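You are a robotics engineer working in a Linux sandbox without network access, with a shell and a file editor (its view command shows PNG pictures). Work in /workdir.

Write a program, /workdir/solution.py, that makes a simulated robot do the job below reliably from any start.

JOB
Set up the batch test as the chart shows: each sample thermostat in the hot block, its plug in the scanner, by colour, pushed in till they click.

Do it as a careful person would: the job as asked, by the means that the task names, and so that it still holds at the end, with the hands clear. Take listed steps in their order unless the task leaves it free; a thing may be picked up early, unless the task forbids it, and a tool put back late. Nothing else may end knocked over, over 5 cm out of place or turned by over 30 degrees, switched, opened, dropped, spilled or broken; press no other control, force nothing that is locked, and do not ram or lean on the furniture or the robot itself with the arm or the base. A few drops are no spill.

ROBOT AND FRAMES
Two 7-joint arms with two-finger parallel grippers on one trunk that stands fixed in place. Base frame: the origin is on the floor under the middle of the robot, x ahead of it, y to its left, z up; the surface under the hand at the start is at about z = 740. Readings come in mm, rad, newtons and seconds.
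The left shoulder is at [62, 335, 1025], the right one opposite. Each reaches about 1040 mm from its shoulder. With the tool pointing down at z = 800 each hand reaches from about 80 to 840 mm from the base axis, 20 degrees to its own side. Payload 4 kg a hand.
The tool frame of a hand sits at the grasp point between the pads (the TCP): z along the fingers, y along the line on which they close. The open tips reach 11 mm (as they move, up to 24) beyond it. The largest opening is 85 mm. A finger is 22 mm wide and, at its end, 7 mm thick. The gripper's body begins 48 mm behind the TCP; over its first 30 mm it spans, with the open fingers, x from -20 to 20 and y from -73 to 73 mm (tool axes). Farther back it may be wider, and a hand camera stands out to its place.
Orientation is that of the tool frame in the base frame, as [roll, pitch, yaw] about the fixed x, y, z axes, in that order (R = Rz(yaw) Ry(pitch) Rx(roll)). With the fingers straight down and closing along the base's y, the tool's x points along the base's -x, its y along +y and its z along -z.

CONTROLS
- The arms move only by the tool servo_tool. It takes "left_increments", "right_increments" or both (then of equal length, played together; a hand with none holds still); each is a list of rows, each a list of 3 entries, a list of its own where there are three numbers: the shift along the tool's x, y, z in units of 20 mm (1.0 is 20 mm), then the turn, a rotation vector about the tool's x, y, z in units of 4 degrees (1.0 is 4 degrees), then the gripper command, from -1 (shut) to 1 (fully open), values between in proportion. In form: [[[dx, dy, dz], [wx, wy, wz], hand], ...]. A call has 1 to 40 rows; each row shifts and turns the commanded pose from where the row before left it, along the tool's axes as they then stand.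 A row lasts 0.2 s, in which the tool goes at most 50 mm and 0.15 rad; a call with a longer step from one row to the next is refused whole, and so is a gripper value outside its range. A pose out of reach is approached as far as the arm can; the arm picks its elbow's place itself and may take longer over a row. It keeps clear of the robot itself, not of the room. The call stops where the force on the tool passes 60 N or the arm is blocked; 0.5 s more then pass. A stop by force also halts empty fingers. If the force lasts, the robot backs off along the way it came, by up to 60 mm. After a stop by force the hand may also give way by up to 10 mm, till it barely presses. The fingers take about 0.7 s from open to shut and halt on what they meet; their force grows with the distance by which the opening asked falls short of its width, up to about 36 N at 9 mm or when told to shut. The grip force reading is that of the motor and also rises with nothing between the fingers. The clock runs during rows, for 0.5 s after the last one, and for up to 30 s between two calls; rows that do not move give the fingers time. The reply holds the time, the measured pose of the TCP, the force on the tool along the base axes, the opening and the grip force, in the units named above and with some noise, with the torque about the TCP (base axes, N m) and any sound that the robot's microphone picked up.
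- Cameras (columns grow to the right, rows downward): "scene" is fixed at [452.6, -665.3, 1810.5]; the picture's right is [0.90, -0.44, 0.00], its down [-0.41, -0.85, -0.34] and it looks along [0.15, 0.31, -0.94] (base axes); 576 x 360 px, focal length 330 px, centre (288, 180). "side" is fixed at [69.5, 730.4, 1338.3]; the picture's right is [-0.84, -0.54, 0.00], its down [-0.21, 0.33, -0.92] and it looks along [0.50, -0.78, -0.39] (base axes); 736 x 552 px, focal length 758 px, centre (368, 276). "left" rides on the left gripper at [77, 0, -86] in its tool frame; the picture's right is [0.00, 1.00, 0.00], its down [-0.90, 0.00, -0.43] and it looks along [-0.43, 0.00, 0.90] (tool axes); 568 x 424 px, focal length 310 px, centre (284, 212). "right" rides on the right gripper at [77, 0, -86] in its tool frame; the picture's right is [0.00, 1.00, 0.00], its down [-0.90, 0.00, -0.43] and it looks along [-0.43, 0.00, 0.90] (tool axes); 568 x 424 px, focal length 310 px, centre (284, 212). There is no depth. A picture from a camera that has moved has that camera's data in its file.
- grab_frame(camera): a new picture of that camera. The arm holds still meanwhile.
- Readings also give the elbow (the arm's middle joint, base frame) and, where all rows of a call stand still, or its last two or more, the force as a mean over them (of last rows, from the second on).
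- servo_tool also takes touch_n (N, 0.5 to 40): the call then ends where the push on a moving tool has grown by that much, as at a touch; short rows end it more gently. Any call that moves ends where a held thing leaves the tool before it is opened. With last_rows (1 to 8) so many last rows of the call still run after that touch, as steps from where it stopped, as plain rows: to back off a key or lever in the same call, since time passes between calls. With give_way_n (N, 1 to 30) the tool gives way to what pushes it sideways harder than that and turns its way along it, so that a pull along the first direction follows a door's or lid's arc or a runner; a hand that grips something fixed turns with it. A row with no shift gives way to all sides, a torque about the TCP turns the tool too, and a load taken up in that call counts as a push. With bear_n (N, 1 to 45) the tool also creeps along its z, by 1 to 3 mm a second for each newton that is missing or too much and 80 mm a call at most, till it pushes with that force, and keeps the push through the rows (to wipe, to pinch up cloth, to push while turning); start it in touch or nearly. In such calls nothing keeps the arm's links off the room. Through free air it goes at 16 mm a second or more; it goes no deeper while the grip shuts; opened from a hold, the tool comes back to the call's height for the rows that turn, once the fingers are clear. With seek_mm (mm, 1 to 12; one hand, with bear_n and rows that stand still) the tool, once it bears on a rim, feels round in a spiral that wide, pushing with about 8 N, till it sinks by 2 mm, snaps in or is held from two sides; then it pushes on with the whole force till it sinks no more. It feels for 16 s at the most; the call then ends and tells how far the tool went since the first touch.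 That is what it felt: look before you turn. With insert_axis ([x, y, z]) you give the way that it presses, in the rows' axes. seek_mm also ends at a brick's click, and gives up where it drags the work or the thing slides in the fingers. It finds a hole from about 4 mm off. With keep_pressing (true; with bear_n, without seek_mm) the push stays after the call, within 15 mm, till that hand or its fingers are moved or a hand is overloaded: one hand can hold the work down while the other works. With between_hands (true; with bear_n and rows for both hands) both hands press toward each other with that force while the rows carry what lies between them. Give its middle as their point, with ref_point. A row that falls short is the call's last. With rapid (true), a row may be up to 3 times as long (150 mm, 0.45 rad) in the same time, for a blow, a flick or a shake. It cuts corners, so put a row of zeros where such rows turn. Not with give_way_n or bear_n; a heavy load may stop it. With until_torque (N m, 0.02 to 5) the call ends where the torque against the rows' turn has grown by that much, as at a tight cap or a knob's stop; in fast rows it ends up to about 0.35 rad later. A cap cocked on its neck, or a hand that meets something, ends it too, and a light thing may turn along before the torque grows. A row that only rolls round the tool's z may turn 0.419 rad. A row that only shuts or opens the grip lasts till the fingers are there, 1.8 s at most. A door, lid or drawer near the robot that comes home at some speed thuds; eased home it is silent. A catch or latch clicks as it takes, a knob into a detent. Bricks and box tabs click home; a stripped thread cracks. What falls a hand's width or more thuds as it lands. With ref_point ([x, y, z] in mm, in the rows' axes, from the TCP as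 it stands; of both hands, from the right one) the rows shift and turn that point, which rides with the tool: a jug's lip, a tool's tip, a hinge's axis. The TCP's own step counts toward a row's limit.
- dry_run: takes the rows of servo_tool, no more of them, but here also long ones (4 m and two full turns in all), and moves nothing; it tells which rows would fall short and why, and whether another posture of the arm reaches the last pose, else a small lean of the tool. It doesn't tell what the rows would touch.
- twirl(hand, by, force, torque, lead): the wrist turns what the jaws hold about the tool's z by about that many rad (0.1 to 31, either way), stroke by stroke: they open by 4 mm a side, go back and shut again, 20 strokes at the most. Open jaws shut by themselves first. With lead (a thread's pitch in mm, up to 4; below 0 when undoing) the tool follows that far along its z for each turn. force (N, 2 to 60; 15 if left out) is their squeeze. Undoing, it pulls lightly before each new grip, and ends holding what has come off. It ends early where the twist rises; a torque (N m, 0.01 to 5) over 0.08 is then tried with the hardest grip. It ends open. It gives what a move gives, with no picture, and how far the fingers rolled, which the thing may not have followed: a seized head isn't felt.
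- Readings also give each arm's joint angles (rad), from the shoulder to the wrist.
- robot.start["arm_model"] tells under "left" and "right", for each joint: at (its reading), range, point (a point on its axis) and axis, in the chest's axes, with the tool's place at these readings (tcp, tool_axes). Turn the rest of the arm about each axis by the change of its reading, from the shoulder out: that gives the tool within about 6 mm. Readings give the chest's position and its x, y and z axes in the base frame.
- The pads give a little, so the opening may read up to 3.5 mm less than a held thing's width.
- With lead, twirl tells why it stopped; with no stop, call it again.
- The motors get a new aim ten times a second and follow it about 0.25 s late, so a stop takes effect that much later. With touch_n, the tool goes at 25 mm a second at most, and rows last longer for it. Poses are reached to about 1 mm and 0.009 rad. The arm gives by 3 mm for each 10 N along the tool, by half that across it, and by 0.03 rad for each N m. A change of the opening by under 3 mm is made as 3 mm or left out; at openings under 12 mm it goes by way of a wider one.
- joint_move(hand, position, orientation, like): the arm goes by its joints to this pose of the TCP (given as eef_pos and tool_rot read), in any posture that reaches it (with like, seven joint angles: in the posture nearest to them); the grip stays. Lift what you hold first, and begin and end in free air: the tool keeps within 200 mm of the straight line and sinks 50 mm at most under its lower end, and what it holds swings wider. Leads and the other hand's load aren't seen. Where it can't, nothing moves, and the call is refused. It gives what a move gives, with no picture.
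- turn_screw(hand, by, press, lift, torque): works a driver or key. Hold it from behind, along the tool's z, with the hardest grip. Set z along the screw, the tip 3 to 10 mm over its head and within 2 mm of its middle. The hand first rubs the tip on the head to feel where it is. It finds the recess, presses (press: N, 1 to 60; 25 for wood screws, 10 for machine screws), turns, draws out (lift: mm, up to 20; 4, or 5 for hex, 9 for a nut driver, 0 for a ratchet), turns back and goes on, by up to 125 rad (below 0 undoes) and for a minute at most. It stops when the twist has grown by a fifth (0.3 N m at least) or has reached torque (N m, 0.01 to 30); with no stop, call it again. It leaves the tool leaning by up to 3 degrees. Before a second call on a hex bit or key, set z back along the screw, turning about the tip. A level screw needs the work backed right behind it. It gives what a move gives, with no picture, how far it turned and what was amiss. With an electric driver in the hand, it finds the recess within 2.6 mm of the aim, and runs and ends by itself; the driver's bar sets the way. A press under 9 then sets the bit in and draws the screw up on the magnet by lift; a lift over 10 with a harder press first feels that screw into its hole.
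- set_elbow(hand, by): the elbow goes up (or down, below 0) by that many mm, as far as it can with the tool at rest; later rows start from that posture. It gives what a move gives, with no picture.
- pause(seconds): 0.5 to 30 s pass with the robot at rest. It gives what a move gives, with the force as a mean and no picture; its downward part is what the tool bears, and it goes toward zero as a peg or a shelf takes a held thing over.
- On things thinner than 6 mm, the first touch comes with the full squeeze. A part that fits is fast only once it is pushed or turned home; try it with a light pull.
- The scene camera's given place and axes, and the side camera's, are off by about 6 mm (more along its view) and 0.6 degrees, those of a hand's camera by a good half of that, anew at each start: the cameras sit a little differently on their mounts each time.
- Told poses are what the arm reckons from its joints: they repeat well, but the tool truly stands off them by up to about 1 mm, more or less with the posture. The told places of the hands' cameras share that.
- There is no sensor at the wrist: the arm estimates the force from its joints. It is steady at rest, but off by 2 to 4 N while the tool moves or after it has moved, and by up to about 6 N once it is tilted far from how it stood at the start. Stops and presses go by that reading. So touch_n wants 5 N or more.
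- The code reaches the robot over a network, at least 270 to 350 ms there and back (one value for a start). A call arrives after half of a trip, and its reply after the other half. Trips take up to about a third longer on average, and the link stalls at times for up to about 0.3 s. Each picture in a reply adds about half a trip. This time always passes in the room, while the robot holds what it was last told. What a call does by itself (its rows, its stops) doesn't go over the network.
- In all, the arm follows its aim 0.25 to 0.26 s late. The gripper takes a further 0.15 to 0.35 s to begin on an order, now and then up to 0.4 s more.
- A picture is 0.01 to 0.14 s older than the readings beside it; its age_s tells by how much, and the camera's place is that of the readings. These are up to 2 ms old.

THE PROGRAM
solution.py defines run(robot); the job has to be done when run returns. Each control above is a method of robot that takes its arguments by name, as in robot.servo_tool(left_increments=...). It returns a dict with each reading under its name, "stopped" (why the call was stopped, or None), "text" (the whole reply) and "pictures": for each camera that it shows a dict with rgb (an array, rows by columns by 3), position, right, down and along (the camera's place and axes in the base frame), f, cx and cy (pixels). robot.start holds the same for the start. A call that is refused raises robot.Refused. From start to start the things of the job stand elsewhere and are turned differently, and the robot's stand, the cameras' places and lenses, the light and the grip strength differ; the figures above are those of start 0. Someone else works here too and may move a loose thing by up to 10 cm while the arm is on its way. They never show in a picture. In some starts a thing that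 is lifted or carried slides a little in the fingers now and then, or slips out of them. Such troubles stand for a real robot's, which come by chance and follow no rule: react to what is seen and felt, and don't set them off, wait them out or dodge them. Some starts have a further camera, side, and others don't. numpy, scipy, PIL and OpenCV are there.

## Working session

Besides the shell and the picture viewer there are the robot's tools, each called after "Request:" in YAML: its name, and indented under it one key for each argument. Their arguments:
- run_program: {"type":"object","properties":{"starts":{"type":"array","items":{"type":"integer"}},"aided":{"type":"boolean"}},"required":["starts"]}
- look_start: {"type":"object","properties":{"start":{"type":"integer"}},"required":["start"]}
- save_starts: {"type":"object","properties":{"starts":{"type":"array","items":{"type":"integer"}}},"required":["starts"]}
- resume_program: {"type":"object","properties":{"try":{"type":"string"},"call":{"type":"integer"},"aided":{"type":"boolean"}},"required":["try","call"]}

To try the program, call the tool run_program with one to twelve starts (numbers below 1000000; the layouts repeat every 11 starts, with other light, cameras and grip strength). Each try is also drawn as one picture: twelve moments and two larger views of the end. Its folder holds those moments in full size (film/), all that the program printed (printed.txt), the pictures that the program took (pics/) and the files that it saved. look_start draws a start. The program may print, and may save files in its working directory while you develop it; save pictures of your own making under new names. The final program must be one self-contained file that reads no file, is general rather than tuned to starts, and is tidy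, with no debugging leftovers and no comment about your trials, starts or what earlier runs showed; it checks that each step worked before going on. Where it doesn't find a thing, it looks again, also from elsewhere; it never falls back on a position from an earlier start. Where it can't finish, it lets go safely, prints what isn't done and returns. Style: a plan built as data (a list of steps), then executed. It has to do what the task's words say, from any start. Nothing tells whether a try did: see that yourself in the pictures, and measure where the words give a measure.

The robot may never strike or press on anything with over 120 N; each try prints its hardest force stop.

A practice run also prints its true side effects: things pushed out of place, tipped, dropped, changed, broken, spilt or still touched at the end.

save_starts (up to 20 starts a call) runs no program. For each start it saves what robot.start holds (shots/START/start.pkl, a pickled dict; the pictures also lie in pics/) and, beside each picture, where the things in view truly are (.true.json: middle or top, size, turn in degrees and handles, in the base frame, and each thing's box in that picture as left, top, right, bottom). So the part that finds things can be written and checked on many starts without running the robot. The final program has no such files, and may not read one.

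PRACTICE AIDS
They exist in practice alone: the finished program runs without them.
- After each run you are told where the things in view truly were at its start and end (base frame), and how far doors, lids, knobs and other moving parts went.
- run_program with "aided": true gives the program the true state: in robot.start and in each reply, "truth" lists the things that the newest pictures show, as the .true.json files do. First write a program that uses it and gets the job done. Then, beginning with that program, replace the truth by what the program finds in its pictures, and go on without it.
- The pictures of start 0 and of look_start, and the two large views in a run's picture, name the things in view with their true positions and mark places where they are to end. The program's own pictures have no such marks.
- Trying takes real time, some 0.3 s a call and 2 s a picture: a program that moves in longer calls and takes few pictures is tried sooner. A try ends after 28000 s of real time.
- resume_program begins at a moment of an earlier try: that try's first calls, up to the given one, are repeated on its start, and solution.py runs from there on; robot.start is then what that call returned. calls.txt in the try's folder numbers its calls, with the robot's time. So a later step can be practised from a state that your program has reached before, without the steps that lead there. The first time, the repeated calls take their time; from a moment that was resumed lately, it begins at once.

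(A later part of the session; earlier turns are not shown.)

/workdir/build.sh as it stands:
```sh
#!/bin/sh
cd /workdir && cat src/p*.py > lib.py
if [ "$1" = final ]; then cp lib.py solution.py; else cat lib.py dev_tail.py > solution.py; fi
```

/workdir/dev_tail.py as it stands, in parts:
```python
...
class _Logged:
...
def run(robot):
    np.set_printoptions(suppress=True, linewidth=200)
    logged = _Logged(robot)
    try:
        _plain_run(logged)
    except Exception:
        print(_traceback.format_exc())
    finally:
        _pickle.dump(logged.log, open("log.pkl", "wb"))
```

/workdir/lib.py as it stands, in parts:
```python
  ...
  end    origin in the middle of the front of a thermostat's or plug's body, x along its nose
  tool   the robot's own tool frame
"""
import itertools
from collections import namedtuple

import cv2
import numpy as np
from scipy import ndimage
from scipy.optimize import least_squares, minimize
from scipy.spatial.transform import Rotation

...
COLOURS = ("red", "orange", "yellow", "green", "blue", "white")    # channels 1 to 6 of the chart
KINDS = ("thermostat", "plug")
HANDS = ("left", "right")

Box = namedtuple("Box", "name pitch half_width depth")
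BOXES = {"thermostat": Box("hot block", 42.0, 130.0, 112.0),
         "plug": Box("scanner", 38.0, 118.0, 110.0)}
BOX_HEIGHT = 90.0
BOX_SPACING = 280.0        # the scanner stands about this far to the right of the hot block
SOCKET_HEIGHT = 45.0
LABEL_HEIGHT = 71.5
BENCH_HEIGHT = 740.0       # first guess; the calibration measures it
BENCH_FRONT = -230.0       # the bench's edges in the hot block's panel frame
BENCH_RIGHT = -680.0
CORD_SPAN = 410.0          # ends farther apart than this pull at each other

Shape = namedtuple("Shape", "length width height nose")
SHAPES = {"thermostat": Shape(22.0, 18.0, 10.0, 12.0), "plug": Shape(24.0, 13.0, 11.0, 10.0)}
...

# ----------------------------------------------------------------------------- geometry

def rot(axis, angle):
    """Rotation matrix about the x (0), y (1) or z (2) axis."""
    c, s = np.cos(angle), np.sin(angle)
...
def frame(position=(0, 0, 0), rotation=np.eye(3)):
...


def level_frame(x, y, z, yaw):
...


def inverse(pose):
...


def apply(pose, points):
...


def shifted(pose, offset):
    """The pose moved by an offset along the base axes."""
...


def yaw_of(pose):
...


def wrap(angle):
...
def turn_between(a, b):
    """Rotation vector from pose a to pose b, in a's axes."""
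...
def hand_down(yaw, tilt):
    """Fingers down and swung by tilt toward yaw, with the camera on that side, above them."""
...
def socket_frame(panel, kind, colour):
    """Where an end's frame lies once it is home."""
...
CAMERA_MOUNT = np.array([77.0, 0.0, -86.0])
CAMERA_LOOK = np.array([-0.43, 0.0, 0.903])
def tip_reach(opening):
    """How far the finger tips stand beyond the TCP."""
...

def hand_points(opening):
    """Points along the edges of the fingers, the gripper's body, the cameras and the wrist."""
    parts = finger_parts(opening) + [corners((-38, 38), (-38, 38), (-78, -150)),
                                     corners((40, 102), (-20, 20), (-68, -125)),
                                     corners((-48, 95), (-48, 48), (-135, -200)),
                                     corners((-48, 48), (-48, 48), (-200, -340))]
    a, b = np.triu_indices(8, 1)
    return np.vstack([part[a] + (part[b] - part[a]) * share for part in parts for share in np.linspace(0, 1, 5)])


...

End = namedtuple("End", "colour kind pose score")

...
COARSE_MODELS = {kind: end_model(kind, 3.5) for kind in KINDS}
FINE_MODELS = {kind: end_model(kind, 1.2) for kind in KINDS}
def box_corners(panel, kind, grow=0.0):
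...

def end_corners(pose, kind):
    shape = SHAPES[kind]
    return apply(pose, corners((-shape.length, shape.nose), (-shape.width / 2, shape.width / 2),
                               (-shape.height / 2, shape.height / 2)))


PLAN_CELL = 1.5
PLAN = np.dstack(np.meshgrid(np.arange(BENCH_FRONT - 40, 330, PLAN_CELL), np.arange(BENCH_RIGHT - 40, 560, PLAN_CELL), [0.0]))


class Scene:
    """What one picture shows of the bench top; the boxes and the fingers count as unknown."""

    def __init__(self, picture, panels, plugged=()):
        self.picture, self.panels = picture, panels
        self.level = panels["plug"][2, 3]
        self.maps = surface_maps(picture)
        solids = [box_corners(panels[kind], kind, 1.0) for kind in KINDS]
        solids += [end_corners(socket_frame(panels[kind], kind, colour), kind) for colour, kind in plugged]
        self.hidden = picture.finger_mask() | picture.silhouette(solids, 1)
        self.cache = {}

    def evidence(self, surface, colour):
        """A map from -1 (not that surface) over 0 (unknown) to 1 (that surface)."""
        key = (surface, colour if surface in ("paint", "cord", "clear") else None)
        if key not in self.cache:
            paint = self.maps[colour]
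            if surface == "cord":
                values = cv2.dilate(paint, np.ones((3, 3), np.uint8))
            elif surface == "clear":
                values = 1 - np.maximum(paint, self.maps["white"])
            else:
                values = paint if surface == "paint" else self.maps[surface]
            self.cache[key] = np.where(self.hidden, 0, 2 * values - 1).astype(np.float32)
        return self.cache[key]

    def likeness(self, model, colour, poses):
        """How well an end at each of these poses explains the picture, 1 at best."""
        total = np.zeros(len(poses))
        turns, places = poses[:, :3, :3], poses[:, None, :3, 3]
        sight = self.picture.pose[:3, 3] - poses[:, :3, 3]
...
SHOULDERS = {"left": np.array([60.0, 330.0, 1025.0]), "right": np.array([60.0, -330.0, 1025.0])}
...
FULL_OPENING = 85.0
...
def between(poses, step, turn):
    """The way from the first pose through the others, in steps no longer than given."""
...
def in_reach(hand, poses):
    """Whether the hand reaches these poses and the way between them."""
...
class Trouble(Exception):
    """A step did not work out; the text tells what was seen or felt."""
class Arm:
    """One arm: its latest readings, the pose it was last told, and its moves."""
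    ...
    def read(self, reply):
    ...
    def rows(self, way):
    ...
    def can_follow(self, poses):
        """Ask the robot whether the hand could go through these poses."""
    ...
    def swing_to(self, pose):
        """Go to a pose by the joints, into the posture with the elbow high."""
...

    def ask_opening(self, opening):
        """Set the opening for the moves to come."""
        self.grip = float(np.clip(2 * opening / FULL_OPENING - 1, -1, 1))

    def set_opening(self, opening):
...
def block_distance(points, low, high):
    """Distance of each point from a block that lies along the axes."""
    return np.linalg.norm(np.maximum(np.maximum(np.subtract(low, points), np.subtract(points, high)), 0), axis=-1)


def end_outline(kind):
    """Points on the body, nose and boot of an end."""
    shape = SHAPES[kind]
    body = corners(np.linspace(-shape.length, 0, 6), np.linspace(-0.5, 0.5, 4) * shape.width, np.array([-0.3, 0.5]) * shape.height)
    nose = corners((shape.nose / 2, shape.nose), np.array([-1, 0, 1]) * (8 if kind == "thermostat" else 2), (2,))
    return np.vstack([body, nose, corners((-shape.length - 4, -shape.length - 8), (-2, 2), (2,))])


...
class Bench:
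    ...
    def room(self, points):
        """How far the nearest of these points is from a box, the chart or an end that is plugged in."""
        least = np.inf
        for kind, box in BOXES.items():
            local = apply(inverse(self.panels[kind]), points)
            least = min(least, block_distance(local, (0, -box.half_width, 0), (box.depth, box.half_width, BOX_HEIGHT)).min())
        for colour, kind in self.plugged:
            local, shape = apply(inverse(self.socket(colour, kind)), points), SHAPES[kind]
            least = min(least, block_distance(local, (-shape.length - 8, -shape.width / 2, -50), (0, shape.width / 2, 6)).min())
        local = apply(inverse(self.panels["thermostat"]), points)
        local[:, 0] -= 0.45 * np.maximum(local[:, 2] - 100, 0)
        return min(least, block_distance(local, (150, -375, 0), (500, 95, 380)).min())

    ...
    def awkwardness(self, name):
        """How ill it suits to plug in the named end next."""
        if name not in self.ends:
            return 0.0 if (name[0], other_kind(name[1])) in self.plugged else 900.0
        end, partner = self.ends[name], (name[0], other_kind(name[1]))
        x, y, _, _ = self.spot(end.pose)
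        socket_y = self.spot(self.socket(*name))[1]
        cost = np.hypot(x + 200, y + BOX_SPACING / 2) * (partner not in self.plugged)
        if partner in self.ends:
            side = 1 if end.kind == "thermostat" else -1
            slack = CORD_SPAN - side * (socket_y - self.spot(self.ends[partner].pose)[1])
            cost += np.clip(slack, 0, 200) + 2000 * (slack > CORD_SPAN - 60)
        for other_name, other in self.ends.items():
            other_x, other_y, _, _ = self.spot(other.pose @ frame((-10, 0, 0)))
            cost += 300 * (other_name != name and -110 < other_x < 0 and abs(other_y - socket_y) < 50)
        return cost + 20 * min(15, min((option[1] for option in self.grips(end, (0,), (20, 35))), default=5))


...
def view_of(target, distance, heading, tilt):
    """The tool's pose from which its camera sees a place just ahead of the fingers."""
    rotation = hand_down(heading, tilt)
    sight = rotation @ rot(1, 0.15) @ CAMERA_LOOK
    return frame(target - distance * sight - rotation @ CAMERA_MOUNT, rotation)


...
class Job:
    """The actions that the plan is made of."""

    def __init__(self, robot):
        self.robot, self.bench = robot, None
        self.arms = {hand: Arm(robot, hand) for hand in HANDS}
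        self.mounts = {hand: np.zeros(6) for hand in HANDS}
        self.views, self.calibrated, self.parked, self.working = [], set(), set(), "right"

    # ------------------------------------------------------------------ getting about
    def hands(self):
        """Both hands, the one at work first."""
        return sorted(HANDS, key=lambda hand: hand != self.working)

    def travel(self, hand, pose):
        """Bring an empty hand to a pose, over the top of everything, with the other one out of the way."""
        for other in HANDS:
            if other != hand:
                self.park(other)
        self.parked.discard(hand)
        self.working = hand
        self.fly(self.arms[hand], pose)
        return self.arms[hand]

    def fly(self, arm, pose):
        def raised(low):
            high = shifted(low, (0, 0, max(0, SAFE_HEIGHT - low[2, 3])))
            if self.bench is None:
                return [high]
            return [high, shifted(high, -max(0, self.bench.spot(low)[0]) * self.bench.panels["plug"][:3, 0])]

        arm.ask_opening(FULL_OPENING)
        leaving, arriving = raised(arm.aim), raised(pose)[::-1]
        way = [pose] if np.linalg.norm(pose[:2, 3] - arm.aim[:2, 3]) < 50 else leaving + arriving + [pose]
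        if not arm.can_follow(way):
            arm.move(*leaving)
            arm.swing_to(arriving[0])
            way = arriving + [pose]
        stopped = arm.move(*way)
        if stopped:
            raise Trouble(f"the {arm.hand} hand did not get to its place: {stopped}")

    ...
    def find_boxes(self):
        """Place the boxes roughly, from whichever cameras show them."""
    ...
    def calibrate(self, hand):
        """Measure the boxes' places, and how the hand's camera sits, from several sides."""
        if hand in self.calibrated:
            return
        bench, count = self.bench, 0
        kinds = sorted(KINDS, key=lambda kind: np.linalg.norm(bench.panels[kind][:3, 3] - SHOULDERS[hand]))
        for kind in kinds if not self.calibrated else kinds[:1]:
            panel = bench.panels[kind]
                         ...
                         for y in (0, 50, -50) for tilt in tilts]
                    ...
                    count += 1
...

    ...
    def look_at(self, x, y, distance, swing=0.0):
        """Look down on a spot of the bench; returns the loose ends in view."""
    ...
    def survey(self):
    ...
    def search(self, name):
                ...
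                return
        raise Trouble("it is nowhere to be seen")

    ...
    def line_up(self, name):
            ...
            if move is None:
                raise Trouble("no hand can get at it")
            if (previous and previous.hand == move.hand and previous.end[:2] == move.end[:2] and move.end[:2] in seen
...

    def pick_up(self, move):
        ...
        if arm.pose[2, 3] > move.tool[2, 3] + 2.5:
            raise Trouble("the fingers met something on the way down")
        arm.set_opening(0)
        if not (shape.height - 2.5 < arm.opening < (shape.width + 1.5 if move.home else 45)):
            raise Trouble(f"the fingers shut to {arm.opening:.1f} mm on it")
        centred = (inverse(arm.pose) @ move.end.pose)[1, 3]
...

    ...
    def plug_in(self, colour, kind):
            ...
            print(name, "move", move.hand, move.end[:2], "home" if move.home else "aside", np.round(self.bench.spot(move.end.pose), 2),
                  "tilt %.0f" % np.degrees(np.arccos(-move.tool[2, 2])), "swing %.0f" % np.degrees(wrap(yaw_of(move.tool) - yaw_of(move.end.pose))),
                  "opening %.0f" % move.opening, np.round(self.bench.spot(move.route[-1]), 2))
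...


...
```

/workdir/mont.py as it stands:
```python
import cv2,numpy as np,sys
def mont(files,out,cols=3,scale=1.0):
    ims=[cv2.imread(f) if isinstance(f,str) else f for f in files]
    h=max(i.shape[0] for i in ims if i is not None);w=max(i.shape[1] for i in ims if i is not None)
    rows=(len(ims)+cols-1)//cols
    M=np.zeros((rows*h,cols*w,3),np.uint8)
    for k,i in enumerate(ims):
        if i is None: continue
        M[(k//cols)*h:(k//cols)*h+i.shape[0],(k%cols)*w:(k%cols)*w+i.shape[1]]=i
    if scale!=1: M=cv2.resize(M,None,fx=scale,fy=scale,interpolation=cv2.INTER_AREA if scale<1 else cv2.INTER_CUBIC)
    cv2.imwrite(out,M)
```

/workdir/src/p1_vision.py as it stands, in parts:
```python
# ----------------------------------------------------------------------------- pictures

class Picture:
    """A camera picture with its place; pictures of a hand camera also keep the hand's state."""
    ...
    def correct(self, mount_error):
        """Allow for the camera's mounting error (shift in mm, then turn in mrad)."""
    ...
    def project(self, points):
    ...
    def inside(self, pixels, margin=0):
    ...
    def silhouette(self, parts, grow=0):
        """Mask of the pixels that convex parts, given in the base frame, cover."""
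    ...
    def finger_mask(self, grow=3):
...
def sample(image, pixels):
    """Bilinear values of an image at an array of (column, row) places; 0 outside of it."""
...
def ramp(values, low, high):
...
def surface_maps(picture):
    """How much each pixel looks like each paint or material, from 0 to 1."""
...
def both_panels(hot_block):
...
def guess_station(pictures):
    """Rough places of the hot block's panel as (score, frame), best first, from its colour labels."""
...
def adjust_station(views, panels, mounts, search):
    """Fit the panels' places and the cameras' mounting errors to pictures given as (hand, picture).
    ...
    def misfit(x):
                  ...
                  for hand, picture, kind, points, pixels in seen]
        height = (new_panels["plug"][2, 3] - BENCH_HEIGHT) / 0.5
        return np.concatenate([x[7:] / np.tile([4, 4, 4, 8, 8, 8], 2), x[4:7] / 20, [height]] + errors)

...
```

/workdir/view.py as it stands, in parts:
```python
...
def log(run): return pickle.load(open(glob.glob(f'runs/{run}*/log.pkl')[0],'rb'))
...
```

View /workdir/v/a.png

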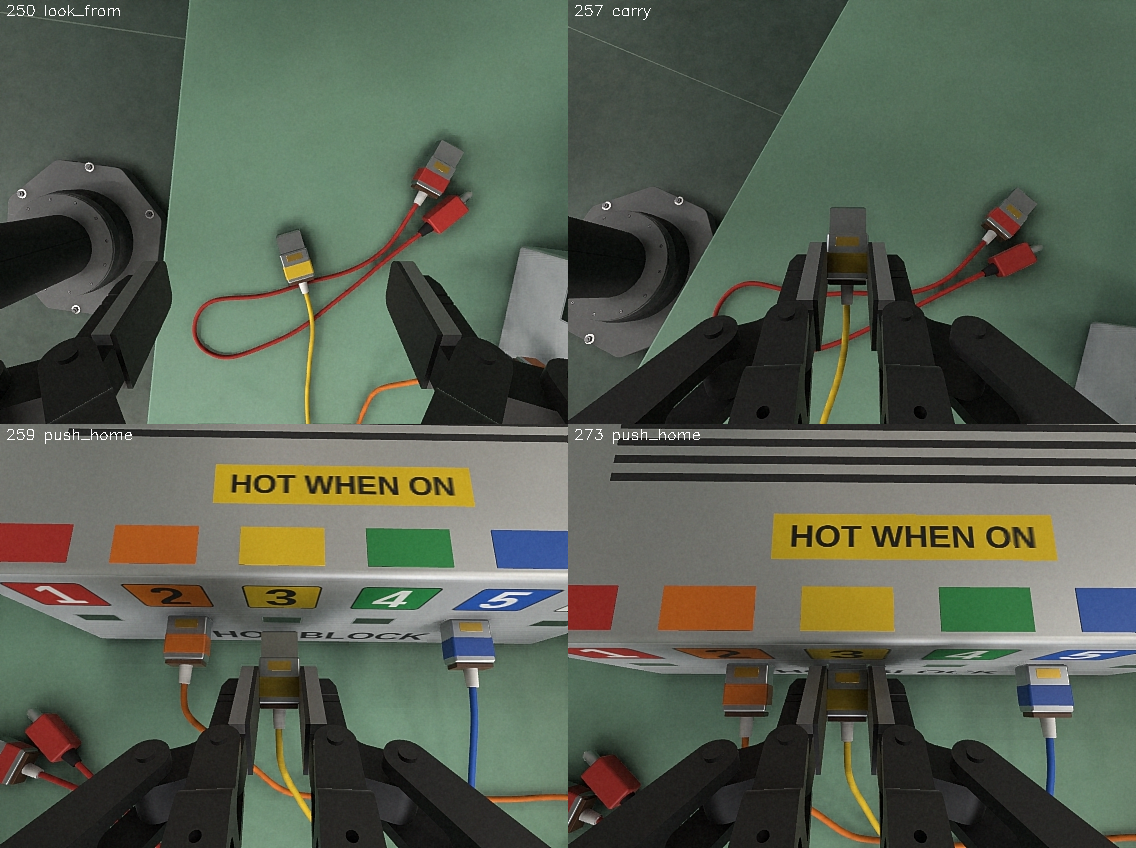

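```bash
cd /workdir && python3 - <<'EOF'
import view,numpy as np
L=view.log('008_start12')
for e in L[193:218]:
    r=e[4]
    if 'right_eef_pos' in r: print(e[0],e[1],e[2][-2:],r.get('right_eef_pos'),r.get('right_elbow'),r.get('right_joint angles'),r.get('right_wrist_force'),r.get('right_wrist_torque'),r['left_eef_pos'],r['left_wrist_force'])
# any large forces in free air in all runs
import glob
for run in sorted(glob.glob('runs/00[78]*')):
    L=view.log(run[5:])
    for e in L:
        r=e[4]
        for h in ('left','right'):
            if h+'_wrist_force' in r and 'push_home' not in e[2] and np.linalg.norm(r[h+'_wrist_force'])>8: print(run,e[0],h,e[2][-2:],r[h+'_wrist_force'],r[h+'_eef_pos'],r[h+'_elbow'])
EOF
```

```text
195 servo_tool ['fly', 'move'] [587.5, -273.9, 890.2] [389.1, -529.1, 1197.0] [-0.513, 1.164, -1.567, 1.676, -1.712, -1.531, 1.548] [0.7, -0.6, 0.3] [0.29, -0.06, -0.16] [329.9, 600.5, 1059.9] [4.1, -1.3, -0.6]
196 joint_move ['fly', 'swing_to'] [644.9, 27.2, 890.4] [393.0, -244.1, 1268.1] [0.271, 0.96, -0.346, 0.935, -0.035, 1.121, 1.148] [1.1, 0.3, -1.2] [0.2, 0.22, -0.08] [329.9, 600.5, 1059.9] [4.6, 0.1, 0.8]
197 servo_tool ['fly', 'move'] [644.8, 26.6, 836.2] [408.0, -243.9, 1245.1] [0.258, 1.026, -0.353, 0.984, -0.031, 1.023, 1.183] [0.9, 0.2, -0.6] [-0.04, 0.14, -0.07] [329.9, 600.5, 1059.9] [4.5, 0.0, 0.8]
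200 servo_tool ['fly', 'move'] [637.5, 53.7, 836.4] [300.2, -54.0, 1232.8] [0.871, 1.045, 0.492, 0.92, -0.22, 1.105, -0.948] [0.2, 0.3, 1.2] [0.14, -0.19, -0.19] [329.8, 600.6, 1060.0] [5.1, 0.4, 1.0]
203 servo_tool ['pick_up', 'move'] [635.9, 52.4, 806.3] [268.8, -53.2, 1263.0] [0.941, 0.963, 0.45, 1.292, -0.113, 0.613, -0.688] [1.1, 0.3, 0.7] [0.1, 0.02, -0.09] [329.9, 600.5, 1059.8] [5.0, 0.2, 1.2]
204 servo_tool ['pick_up', 'move'] [636.3, 51.4, 780.3] [276.0, -48.1, 1250.1] [0.934, 1.0, 0.438, 1.306, -0.12, 0.562, -0.688] [0.7, 0.8, 0.0] [0.06, -0.04, -0.07] [329.8, 600.5, 1060.0] [4.9, 0.3, 1.1]
205 servo_tool ['pick_up', 'move'] [636.5, 52.1, 766.4] [280.0, -44.0, 1241.2] [0.932, 1.025, 0.435, 1.304, -0.124, 0.539, -0.693] [0.5, 0.7, 0.7] [0.05, -0.08, -0.01] [329.9, 600.5, 1059.9] [5.0, 0.3, 1.2]
206 servo_tool ['set_opening', 'move'] [636.2, 51.8, 767.3] [280.1, -44.3, 1241.8] [0.932, 1.023, 0.435, 1.306, -0.124, 0.541, -0.693] [0.4, 1.3, 1.4] [-0.1, 0.03, -0.11] [329.9, 600.5, 1059.9] [4.9, 0.3, 1.2]
207 servo_tool ['carry', 'move'] [635.8, 55.7, 792.9] [273.2, -49.0, 1254.8] [0.941, 0.986, 0.443, 1.29, -0.115, 0.592, -0.691] [0.8, 0.4, -0.3] [0.16, -0.15, -0.17] [329.9, 600.5, 1059.9] [4.9, 0.4, 1.1]
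209 servo_tool ['carry', 'move'] [595.7, 93.1, 773.7] [238.9, -17.8, 1243.1] [1.066, 1.018, 0.489, 1.323, -0.117, 0.56, -0.808] [8.9, -2.5, 3.2] [0.17, -0.42, 0.05] [330.0, 600.5, 1059.9] [5.0, 0.1, 1.0]
210 servo_tool ['set_opening', 'move'] [598.4, 91.6, 775.0] [238.1, -16.9, 1243.2] [1.07, 1.019, 0.497, 1.325, -0.113, 0.555, -0.813] [2.4, -0.9, 1.2] [0.02, -0.16, -0.13] [329.9, 600.5, 1059.9] [5.1, 0.0, 1.2]
211 servo_tool ['let_go', 'move'] [589.1, 90.6, 821.1] [224.0, -32.0, 1272.0] [1.086, 0.935, 0.508, 1.332, -0.098, 0.635, -0.81] [19.0, -1.8, -4.5] [0.11, -0.47, -0.41] [330.3, 600.5, 1059.7] [4.9, 0.2, 1.2]
213 servo_tool ['fly', 'move'] [599.3, 76.1, 832.3] [269.0, -85.1, 1296.0] [0.883, 0.866, 0.293, 1.323, -0.061, 0.654, -0.419] [38.0, -6.3, -14.7] [-0.39, -0.82, -1.47] [331.0, 600.4, 1059.6] [4.7, 0.2, -0.5]
215 servo_tool ['fly', 'move'] [599.4, -242.3, 834.1] [318.0, -110.8, 1275.1] [0.724, 0.925, 0.759, 1.382, -0.3, 1.063, -1.431] [0.3, 0.7, 1.2] [0.06, -0.13, -0.01] [329.8, 600.4, 1059.9] [2.7, 1.9, -1.8]
217 servo_tool ['fly', 'move'] [763.5, -462.8, 836.9] [403.0, -408.9, 1255.9] [-0.209, 0.988, 0.058, 0.976, -0.188, 0.946, 0.515] [1.8, 0.2, 1.2] [0.04, 0.16, -0.05] [329.8, 600.4, 1059.9] [4.1, 2.1, -0.3]
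runs/007_start7 276 left ['pick_up', 'move'] [0.1, -0.4, 9.0] [611.4, 265.3, 771.7] [334.8, 103.9, 1249.2]
runs/007_start7 277 left ['set_opening', 'move'] [2.4, -0.1, 11.4] [612.4, 263.3, 773.4] [333.0, 103.0, 1250.8]
runs/008_start12 209 right ['carry', 'move'] [8.9, -2.5, 3.2] [595.7, 93.1, 773.7] [238.9, -17.8, 1243.1]
runs/008_start12 211 right ['let_go', 'move'] [19.0, -1.8, -4.5] [589.1, 90.6, 821.1] [224.0, -32.0, 1272.0]
runs/008_start12 213 right ['fly', 'move'] [38.0, -6.3, -14.7] [599.3, 76.1, 832.3] [269.0, -85.1, 1296.0]
runs/008_start13 245 right ['carry', 'move'] [-5.0, -11.3, 1.8] [558.7, -253.4, 770.1] [358.1, -440.0, 1301.1]
```

View /workdir/start0/pics/000_side.png

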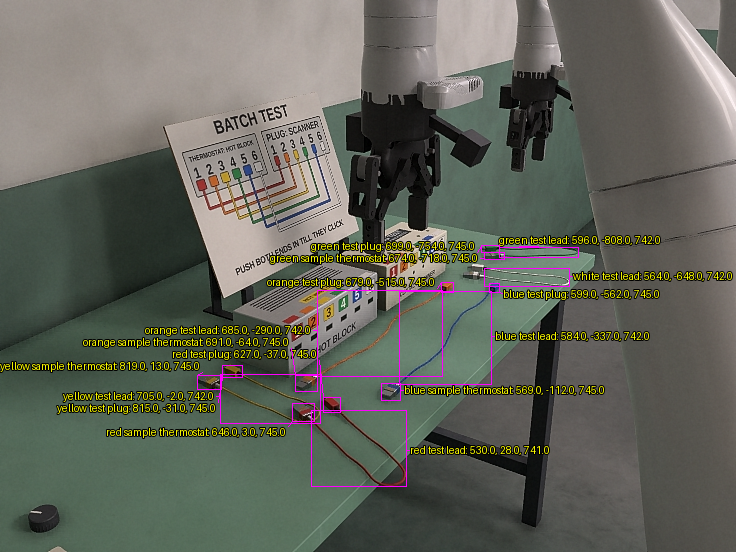

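```bash
cd /workdir && cp -r src src_v1 && cp lib.py lib_v1.py && python3 - <<'EOF'
s=open('dev_tail.py').read()
s=s.replace('''    logged = _Logged(robot)
    try:
        _plain_run(logged)
    except Exception:
        print(_traceback.format_exc())
    finally:
        _pickle.dump(logged.log, open("log.pkl", "wb"))''','''    logged = _Logged(robot)
    out, _sys.stdout = _sys.stdout, open("dev.txt", "w", buffering=1)
    try:
        _plain_run(logged)
    except Exception:
        print("CRASH", _traceback.format_exc())
    finally:
        _sys.stdout.close()
        _sys.stdout = out
        _pickle.dump(logged.log, open("log.pkl", "wb"))
        text = open("dev.txt").read()
        lines = [line[:110] for line in text.split("\\n") if line and line[0] not in " ."]
        print("\\n".join(lines[-8:]), text[text.find("CRASH"):][-500:] if "CRASH" in text else "")''')
open('dev_tail.py','w').write(s)
EOF
./build.sh && cat >> solution.py <<'EOF'

def _plain_run(robot):
    job = Job(robot)
    job.find_boxes()
    job.survey()
    job.look_at(-100, 0, 300)
EOF
```

```text
(no output)
```

Request:
run_program:
  starts: [3,4,8]
  aided: true

```text
start 3: the program ran to its end; ended at 101 s after 54 calls; force stops 0; side effects: none; picture: runs/009_start3/film.png
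truly, at the start (base frame, mm): red test lead middle [802.0, -247.0, 742.0]; red sample thermostat middle [892.0, -329.0, 745.0], turned -153.0 degrees; red test plug middle [852.0, -347.0, 745.0], turned -153.0 degrees; orange test lead middle [491.0, -441.0, 742.0]; orange sample thermostat middle [648.0, -279.0, 745.0], turned -44.0 degrees; orange test plug middle [333.0, -603.0, 745.0], turned 136.0 degrees; yellow test lead middle [765.0, -139.0, 742.0]; yellow sample thermostat middle [843.0, -223.0, 745.0], turned -148.0 degrees; yellow test plug middle [805.0, -245.0, 745.0], turned -148.0 degrees; green test lead middle [208.0, -795.0, 742.0]; green sample thermostat middle [321.0, -832.0, 745.0], turned -118.0 degrees; green test plug middle [298.0, -869.0, 745.0], turned -118.0 degrees; blue test lead middle [435.0, -386.0, 742.0]; blue sample thermostat middle [610.0, -242.0, 745.0], turned -50.0 degrees; blue test plug middle [261.0, -529.0, 745.0], turned 129.0 degrees; white test lead middle [287.0, -652.0, 742.0]
truly, at the end (base frame, mm): red test lead middle [802.0, -247.0, 742.0]; red sample thermostat middle [892.0, -329.0, 745.0], turned -153.0 degrees; red test plug middle [852.0, -347.0, 745.0], turned -153.0 degrees; orange test lead middle [491.0, -441.0, 742.0]; orange sample thermostat middle [648.0, -279.0, 745.0], turned -44.0 degrees; orange test plug middle [333.0, -603.0, 745.0], turned 136.0 degrees; yellow test lead middle [765.0, -139.0, 742.0]; yellow sample thermostat middle [843.0, -223.0, 745.0], turned -148.0 degrees; yellow test plug middle [805.0, -245.0, 745.0], turned -148.0 degrees; green test lead middle [208.0, -795.0, 742.0]; green sample thermostat middle [321.0, -832.0, 745.0], turned -118.0 degrees; green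 test plug middle [298.0, -869.0, 745.0], turned -118.0 degrees; blue test lead middle [435.0, -386.0, 742.0]; blue sample thermostat middle [610.0, -242.0, 745.0], turned -50.0 degrees; blue test plug middle [261.0, -529.0, 745.0], turned 129.0 degrees; white test lead middle [287.0, -652.0, 742.0]
calibration right 6 {'thermostat': 33, 'plug': 23} 0.18 [-1.1 -0.  -3.4 -0.3  1.   0.4] [array([ 657.36, -367.
calibration right 6 {'thermostat': 34, 'plug': 23} 0.16 [-1.  -0.  -3.4 -0.3  0.8  0.4] [array([ 657.36, -367.
calibration right 6 {'thermostat': 34, 'plug': 23} 0.16 [-1.  -0.  -3.4 -0.3  0.8  0.4] [array([ 657.36, -367.
calibration left 3 {'thermostat': 71, 'plug': 23} 0.17 [-2.1  0.4 -1.3 -1.4  2.8 -0.8] [array([ 657.37, -367.5
calibration left 3 {'thermostat': 71, 'plug': 23} 0.16 [-2.1  0.4 -1.3 -1.3  2.7 -0.8] [array([ 657.37, -367.5
calibration left 3 {'thermostat': 71, 'plug': 23} 0.16 [-2.1  0.4 -1.3 -1.3  2.7 -0.8] [array([ 657.37, -367.5

start 4: the program ran to its end; ended at 104 s after 61 calls; force stops 0; side effects: none; picture: runs/009_start4/film.png
truly, at the start (base frame, mm): red test lead middle [732.0, 305.0, 742.0]; red sample thermostat middle [830.0, 346.0, 745.0], turned -58.0 degrees; red test plug middle [852.0, 308.0, 745.0], turned -58.0 degrees; orange test lead middle [645.0, 6.0, 742.0]; orange sample thermostat middle [634.0, 228.0, 745.0], turned 0.0 degrees; orange test plug middle [660.0, -217.0, 745.0], turned -177.0 degrees; yellow test lead middle [624.0, 479.0, 742.0]; yellow sample thermostat middle [739.0, 477.0, 745.0], turned -102.0 degrees; yellow test plug middle [728.0, 435.0, 745.0], turned -102.0 degrees; green test lead middle [595.0, -422.0, 742.0]; green sample thermostat middle [706.0, -382.0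, 745.0], turned -81.0 degrees; green test plug middle [711.0, -425.0, 745.0], turned -81.0 degrees; blue test lead middle [639.0, 7.0, 742.0]; blue sample thermostat middle [684.0, 229.0, 745.0], turned -12.0 degrees; blue test plug middle [591.0, -213.0, 745.0], turned 168.0 degrees; white test lead middle [663.0, -303.0, 742.0]
truly, at the end (base frame, mm): red test lead middle [732.0, 305.0, 742.0]; red sample thermostat middle [830.0, 346.0, 745.0], turned -58.0 degrees; red test plug middle [852.0, 308.0, 745.0], turned -58.0 degrees; orange test lead middle [645.0, 6.0, 742.0]; orange sample thermostat middle [634.0, 228.0, 745.0], turned 0.0 degrees; orange test plug middle [660.0, -217.0, 745.0], turned -177.0 degrees; yellow test lead middle [624.0, 479.0, 742.0]; yellow sample thermostat middle [739.0, 477.0, 745.0], turned -102.0 degrees; yellow test plug middle [728.0, 435.0, 745.0], turned -102.0 degrees; green test lead middle [595.0, -422.0, 742.0]; green sample thermostat middle [706.0, -382.0, 745.0], turned -81.0 degrees; green test plug middle [711.0, -425.0, 745.0], turned -81.0 degrees; blue test lead middle [639.0, 7.0, 742.0]; blue sample thermostat middle [684.0, 229.0, 745.0], turned -12.0 degrees; blue test plug middle [591.0, -213.0, 745.0], turned 168.0 degrees; white test lead middle [663.0, -303.0, 742.0]
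calibration right 7 {'thermostat': 34, 'plug': 48} 0.19 [ 1.4  3.5  1.4  3.6 -1.7  1.6] [array([724.31, 154.64
calibration right 7 {'thermostat': 34, 'plug': 47} 0.19 [ 1.4  3.5  1.4  3.6 -1.8  1.7] [array([724.31, 154.65
calibration right 7 {'thermostat': 34, 'plug': 47} 0.19 [ 1.4  3.5  1.4  3.6 -1.8  1.7] [array([724.31, 154.65
calibration left 5 {'thermostat': 70, 'plug': 47} 0.22 [ 2.2  2.7 -0.   8.6  0.8 -2.6] [array([724.52, 154.44,
calibration left 5 {'thermostat': 70, 'plug': 47} 0.22 [ 2.2  2.8 -0.   8.6  0.8 -2.6] [array([724.52, 154.44,
calibration left 5 {'thermostat': 70, 'plug': 47} 0.22 [ 2.2  2.8 -0.   8.6  0.8 -2.6] [array([724.52, 154.44,

start 8: the program ran to its end; ended at 100 s after 54 calls; force stops 0; side effects: none; picture: runs/009_start8/film.png
truly, at the start (base frame, mm): red test lead middle [741.0, -212.0, 742.0]; red sample thermostat middle [842.0, -258.0, 745.0], turned -110.0 degrees; red test plug middle [825.0, -298.0, 745.0], turned -110.0 degrees; orange test lead middle [484.0, -419.0, 742.0]; orange sample thermostat middle [652.0, -271.0, 745.0], turned -46.0 degrees; orange test plug middle [330.0, -584.0, 745.0], turned 132.0 degrees; yellow test lead middle [946.0, -138.0, 742.0]; yellow sample thermostat middle [982.0, -247.0, 745.0], turned -172.0 degrees; yellow test plug middle [939.0, -251.0, 745.0], turned -172.0 degrees; green test lead middle [160.0, -622.0, 742.0]; green sample thermostat middle [258.0, -689.0, 745.0], turned -135.0 degrees; green test plug middle [226.0, -718.0, 745.0], turned -135.0 degrees; blue test lead middle [533.0, -371.0, 742.0]; blue sample thermostat middle [659.0, -185.0, 745.0], turned -35.0 degrees; blue test plug middle [408.0, -557.0, 745.0], turned 146.0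 degrees; white test lead middle [275.0, -582.0, 742.0]
truly, at the end (base frame, mm): red test lead middle [741.0, -212.0, 742.0]; red sample thermostat middle [842.0, -258.0, 745.0], turned -110.0 degrees; red test plug middle [825.0, -298.0, 745.0], turned -110.0 degrees; orange test lead middle [484.0, -419.0, 742.0]; orange sample thermostat middle [652.0, -271.0, 745.0], turned -46.0 degrees; orange test plug middle [330.0, -584.0, 745.0], turned 132.0 degrees; yellow test lead middle [946.0, -138.0, 742.0]; yellow sample thermostat middle [982.0, -247.0, 745.0], turned -172.0 degrees; yellow test plug middle [939.0, -251.0, 745.0], turned -172.0 degrees; green test lead middle [160.0, -622.0, 742.0]; green sample thermostat middle [258.0, -689.0, 745.0], turned -135.0 degrees; green test plug middle [226.0, -718.0, 745.0], turned -135.0 degrees; blue test lead middle [533.0, -371.0, 742.0]; blue sample thermostat middle [659.0, -185.0, 745.0], turned -35.0 degrees; blue test plug middle [408.0, -557.0, 745.0], turned 146.0 degrees; white test lead middle [275.0, -582.0, 742.0]
calibration right 6 {'thermostat': 33, 'plug': 23} 0.18 [-1.7  0.8 -1.6  1.7  3.6 -0.4] [array([ 657.68, -367.
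calibration right 6 {'thermostat': 33, 'plug': 23} 0.17 [-1.7  0.7 -1.6  1.6  3.5 -0.4] [array([ 657.68, -367.
calibration right 6 {'thermostat': 33, 'plug': 23} 0.17 [-1.7  0.7 -1.6  1.6  3.5 -0.4] [array([ 657.68, -367.
calibration left 3 {'thermostat': 55, 'plug': 23} 0.16 [ -0.1  -0.1 -12.6   0.4   0.8   0.4] [array([ 657.78, 
calibration left 3 {'thermostat': 66, 'plug': 23} 0.19 [  0.    0.8 -12.3   4.3   0.2   0.6] [array([ 657.85, 
calibration left 3 {'thermostat': 66, 'plug': 23} 0.19 [  0.    0.9 -12.3   4.3   0.2   0.6] [array([ 657.85,
```

```bash
cd /workdir && python3 planview.py 009_start3 009_start4 009_start8
```

```text
(no output)
```

View /workdir/v/a.png

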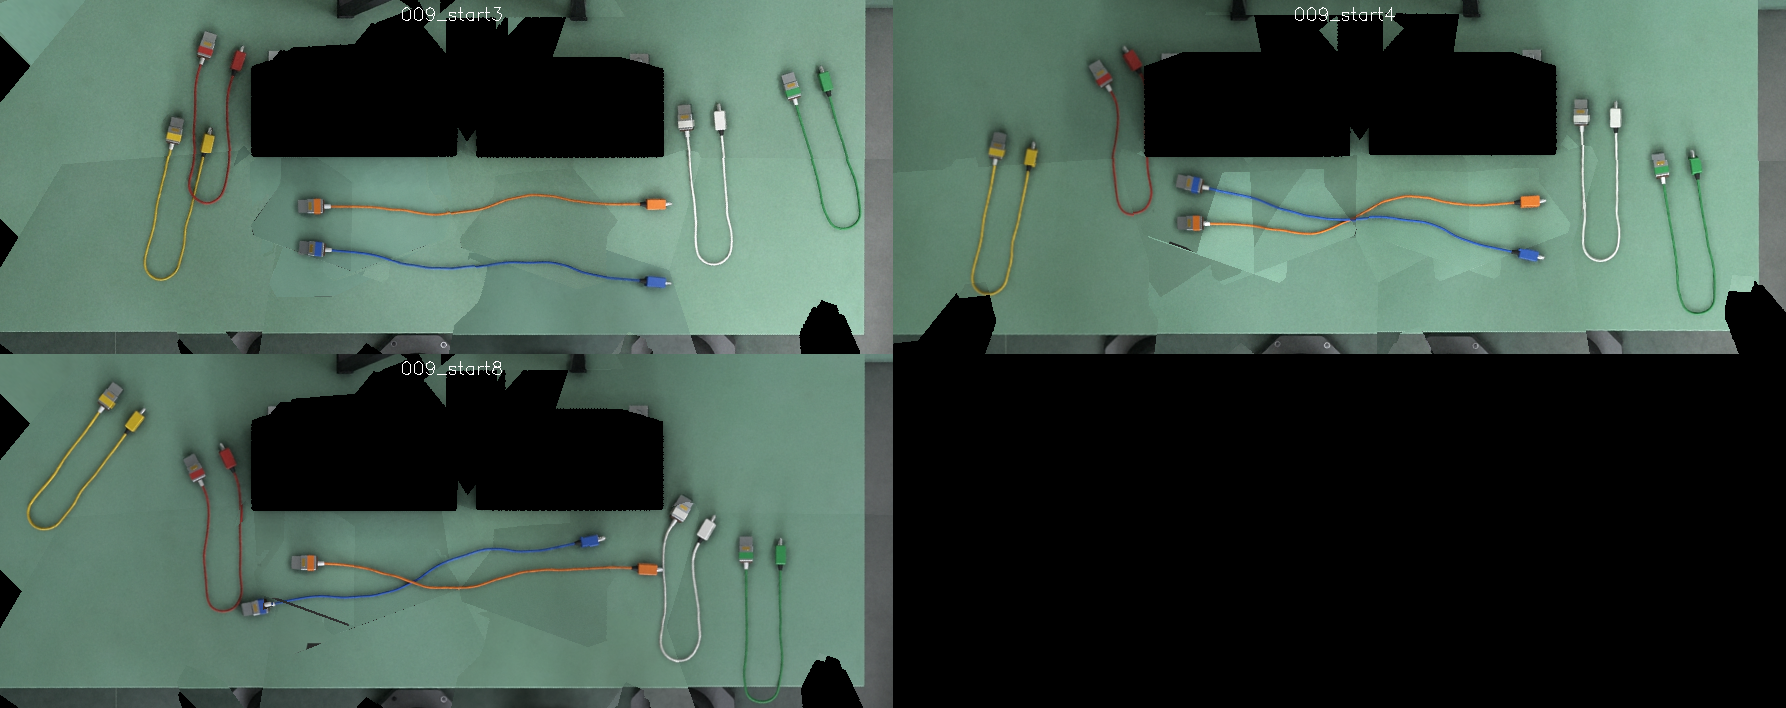

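```bash
cd /workdir && python3 - <<'EOF'
import re
s=open('src/p0_head.py').read()
s=s.replace('''import itertools
from collections import namedtuple

import cv2
import numpy as np
from scipy import ndimage
from scipy.optimize import least_squares, minimize
''','''import functools
import itertools
from collections import namedtuple

import cv2
import numpy as np
from scipy import ndimage, sparse
from scipy.optimize import least_squares, minimize
from scipy.sparse.csgraph import dijkstra
''')
s=s.replace('''  tool   the robot's own tool frame
''','''  tool   the robot's own tool frame
A point of the "plan view" is the complex number x + iy in the hot block's panel frame.
''')
s=s.replace('''HANDS = ("left", "right")
''','''NAMES = tuple(itertools.product(COLOURS, KINDS))                   # the twelve ends of the six leads
HANDS = ("left", "right")
''')
s=s.replace("BENCH_HEIGHT = 740.0       # first guess; the calibration measures it","BENCH_HEIGHT = 740.0")
s=s.replace('''CORD_SPAN = 410.0          # ends farther apart than this pull at each other
''','''LINK, LINKS = 15.0, 31     # a lead, from the front of one end's body to the other's, as a chain
BOOT = 2 * LINK            # the cord leaves an end this far behind the front of its body
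''')
s=s.replace('''def hand_points(opening):
    """Points along the edges of the fingers, the gripper's body, the cameras and the wrist."""''','''@functools.lru_cache(maxsize=None)
def hand_points(opening):
    """Points along the edges of the fingers, the gripper's body, the cameras and the wrist."""''')
s=s.replace('''

# ----------------------------------------------------------------------------- geometry
''','''

def partner(name):
    """The other end of the same lead."""
    return name[0], KINDS[1 - KINDS.index(name[1])]


# ----------------------------------------------------------------------------- geometry
''')
open('src/p0_head.py','w').write(s)

s=open('src/p1_vision.py').read()
s=s.replace("(new_panels[\"plug\"][2, 3] - BENCH_HEIGHT) / 0.5","(new_panels[\"plug\"][2, 3] - BENCH_HEIGHT) / 0.2")
open('src/p1_vision.py','w').write(s)

s=open('src/p2_ends.py').read()
a=s.index("def end_corners")
s=s[:a]+'''def end_corners(pose, kind):
    """The corners of a block round an end, from its nose to its boot."""
    shape = SHAPES[kind]
    return apply(pose, corners((-BOOT - 1, shape.nose), (-shape.width / 2, shape.width / 2),
                               (-shape.height / 2, shape.height / 2)))


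CELL = 1.5
GRID = np.dstack(np.meshgrid(np.arange(BENCH_FRONT - 70, 240, CELL), np.arange(BENCH_RIGHT - 60, 500, CELL), [0.0]))
PLAN_VIEW = GRID[..., 0] + 1j * GRID[..., 1]
BARE, UNSEEN = -1, -2      # a cell of the plan view holds one of these or the index of a cord's colour


class Scene:
    """What one picture shows; what the fingers and the given solids cover counts as unknown."""

    def __init__(self, picture, hot_block, solids=()):
        self.picture, self.hot_block = picture, hot_block
        self.maps = surface_maps(picture)
        self.hidden = picture.finger_mask() | picture.silhouette(solids, 1)
        self.cache = {}

    def shows(self, points, reach):
        """Whether all these points are in plain view, and no farther from the camera than reach."""
        pixels = self.picture.project(points)
        return (self.picture.inside(pixels, 5).all() and sample(self.hidden.astype(np.float32), pixels).max() == 0
                and np.linalg.norm(points - self.picture.pose[:3, 3], axis=1).max() < reach)

    def evidence(self, surface, colour):
        """A map from -1 (not that surface) over 0 (unknown) to 1 (that surface)."""
        key = (surface, colour if surface in ("paint", "cord", "clear") else None)
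        if key not in self.cache:
            paint = self.maps[colour]
            if surface == "cord":
                values = cv2.dilate(paint, np.ones((3, 3), np.uint8))
            elif surface == "clear":
                values = 1 - np.maximum(paint, self.maps["white"])
            else:
                values = paint if surface == "paint" else self.maps[surface]
            self.cache[key] = np.where(self.hidden, 0, 2 * values - 1).astype(np.float32)
        return self.cache[key]

    def likeness(self, model, colour, poses):
        """How well an end at each of these poses explains the picture, 1 at best."""
        total = np.zeros(len(poses))
        turns, places = poses[:, :3, :3], poses[:, None, :3, 3]
        sight = self.picture.pose[:3, 3] - poses[:, :3, 3]
        sight = np.einsum("gi,gij->gj", sight / np.linalg.norm(sight, axis=1, keepdims=True), turns)
        for surface, weight, points in model:
            facing = np.maximum(sight @ points[:, 3:].T, 0) + 1e-6
            pixels = self.picture.project(points[:, :3] @ turns.transpose(0, 2, 1) + places)
            total += weight * (sample(self.evidence(surface, colour), pixels) * facing).sum(1) / facing.sum(1)
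        return total

    def slide_fit(self, name, pose, low, high):
        """How far along its own axis an end lies from a pose, between two limits, and how well it fits there."""
        shifts = np.arange(low, high, 0.25)
        model = [part for part in FINE_MODELS[name[1]] if part[0] not in ("cord", "clear")]
        scores = self.likeness(model, name[0], np.array([pose @ frame((x, 0, 0)) for x in shifts]))
        return shifts[scores.argmax()], scores.max()

    def fit_end(self, name, spot):
        """The best pose of an end on the bench whose painted part lies about at a spot."""
        colour, kind = name
        z = self.hot_block[2, 3] + SHAPES[kind].height / 2
        reach = (-8, -4, 0, 4, 8) if colour == "white" else (-3, 0, 3)
        tries = np.array([level_frame(*spot, z, yaw) for yaw in np.radians(np.arange(0, 360, 10))])
        tries = (tries[:, None] @ np.array([frame((12 + x, y, 0)) for x in reach for y in (-2, 0, 2)])).reshape(-1, 4, 4)
        scores = self.likeness(COARSE_MODELS[kind], colour, tries)
        if scores.max() < 0.25:
            return End(name, tries[0], 0.0)
        middle = tries[scores.argmax()] @ frame((-12, 0, 0))

        def pose(x):
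            return middle @ level_frame(x[0], x[1], 0, x[2] / 15) @ frame((12, 0, 0))

        fit = minimize(lambda x: -self.likeness(FINE_MODELS[kind], colour, pose(x)[None])[0], np.zeros(3),
                       method="Nelder-Mead", options={"initial_simplex": np.vstack([np.zeros(3), 1.5 * np.eye(3)]),
                                                      "xatol": 0.1, "fatol": 0.002})
        return End(name, pose(fit.x), -fit.fun)

    def from_above(self, values, height):
        """A map of the picture laid out on the plan view; 0 where it is hidden or far off."""
        if height not in self.cache:
            points = apply(self.hot_block, GRID + (0, 0, height))
            near = np.linalg.norm(points - self.picture.pose[:3, 3], axis=2) < 1.4 * self.picture.focal
            self.cache[height] = np.where(near[..., None], self.picture.project(points), -9)
        return sample((values * ~self.hidden).astype(np.float32), self.cache[height])

    def beside(self, ends):
        """Mask of the pixels that these ends leave free."""
        return ~self.picture.silhouette([end_corners(end.pose, end.name[1]) for end in ends], 2)

    def cords(self, ends):
        """Which cells of the plan view the picture shows, and what each of them holds."""
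        paints = np.array([self.from_above(self.maps[colour], 2.0) for colour in COLOURS])
        cells = np.where(paints.max(0) > 0.4, paints.argmax(0), BARE)
        cells[self.from_above(self.beside(ends), 2.0) < 0.9] = UNSEEN
        return self.from_above(np.ones(self.hidden.shape), 2.0) > 0.9, cells

    def painted_spots(self, values):
        """Places on the bench where a colour's map covers more than a cord's width."""
        paint = cv2.GaussianBlur(self.from_above(values, 9.0), (0, 0), 3.5 / CELL)
        peaks = (paint > 0.45) & (paint >= cv2.dilate(paint, np.ones((9, 9), np.uint8)))
        labels, count = ndimage.label(peaks)
        spots = [tuple(np.round(spot).astype(int)) for spot in ndimage.center_of_mass(peaks, labels, range(1, count + 1))]
        wide = cv2.blur(paint, (45, 45))
        spots = sorted((spot for spot in spots if wide[spot] < 0.45), key=lambda spot: wide[spot] - paint[spot])
        return [apply(self.hot_block, GRID[spot])[:2] for spot in spots[:14]]

    def find_ends(self, names):
        """Those of the named ends that lie on the bench in this picture, by name."""
        ends = {}
        for _ in range(2):         # the second round parts ends of one colour that touch each other
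            free = self.beside(ends.values())
            spots = {colour: self.painted_spots(self.maps[colour] * free) for colour in {name[0] for name in names}}
            for end in sorted((self.fit_end(name, spot) for name in names for spot in spots[name[0]]), key=lambda end: -end.score):
                gaps = [np.linalg.norm(apply(other.pose, (-8, 0, 0)) - apply(end.pose, (-8, 0, 0))) for other in ends.values()]
                if end.score > 0.42 and end.name not in ends and min(gaps, default=99) > 12:
                    ends[end.name] = end
            names = [name for name in names if name not in ends and partner(name) in ends]
        return ends


# ----------------------------------------------------------------------------- the cords

def cell_at(points):
    """Flat indices of the cells that points of the plan view lie in."""
    offsets = (np.asarray(points) - PLAN_VIEW[0, 0]) / CELL
    return np.ravel_multi_index(np.rint([offsets.imag, offsets.real]).astype(int), PLAN_VIEW.shape, mode="clip")


def neighbouring_cells():
    index = np.arange(PLAN_VIEW.size, dtype=np.int32).reshape(PLAN_VIEW.shape)
    pairs = ((index[:-1], index[1:]), (index[:, :-1], index[:, 1:]),
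             (index[:-1, :-1], index[1:, 1:]), (index[:-1, 1:], index[1:, :-1]))
    a, b = (np.concatenate([pair[k].ravel() for pair in pairs]) for k in (0, 1))
    return a, b, np.abs(PLAN_VIEW.flat[a] - PLAN_VIEW.flat[b])


NEIGHBOURS = neighbouring_cells()


def follow_cord(cells, colour, start, goal):
    """The cells along a cord from a point to a goal; with no goal, to where the cord is lost to sight."""
    own = cells.ravel() == COLOURS.index(colour)
    cost = np.select([own, cells.ravel() == BARE], [1.0, 30.0], 4.0)
    cost[np.abs(PLAN_VIEW.ravel() - start) < 40] *= 0.2
    a, b, length = NEIGHBOURS
    graph = sparse.csr_matrix(((cost[a] + cost[b]) * length / 2, (a, b)), shape=(cost.size, cost.size))
    totals, previous = dijkstra(graph, directed=False, indices=cell_at(start), return_predecessors=True, limit=3000)
    path = [np.argmax(np.where(own & (totals < 900), totals, 0)) if goal is None else cell_at(goal)]
    while previous[path[-1]] >= 0:
        path.append(previous[path[-1]])
    return np.array([cell_at(start)] + path[::-1])


def evenly(points, count):
    """So many points, equally spaced along a line of points."""
    along = np.concatenate([[0], np.cumsum(np.abs(np.diff(points)))])
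    return np.interp(np.linspace(0, along[-1], count), along, points)


def off_boxes(point):
    """The nearest point of the plan view that is not under the boxes."""
    left, right = BOXES["thermostat"].half_width, -BOX_SPACING - BOXES["plug"].half_width
    if point.real < 0 or not right < point.imag < left:
        return point
    return point + min(-point.real, 1j * (left - point.imag), 1j * (right - point.imag), key=abs)


def drag(chain, way):
    """The shapes that a slack chain takes on the bench while its first point is led along a way."""
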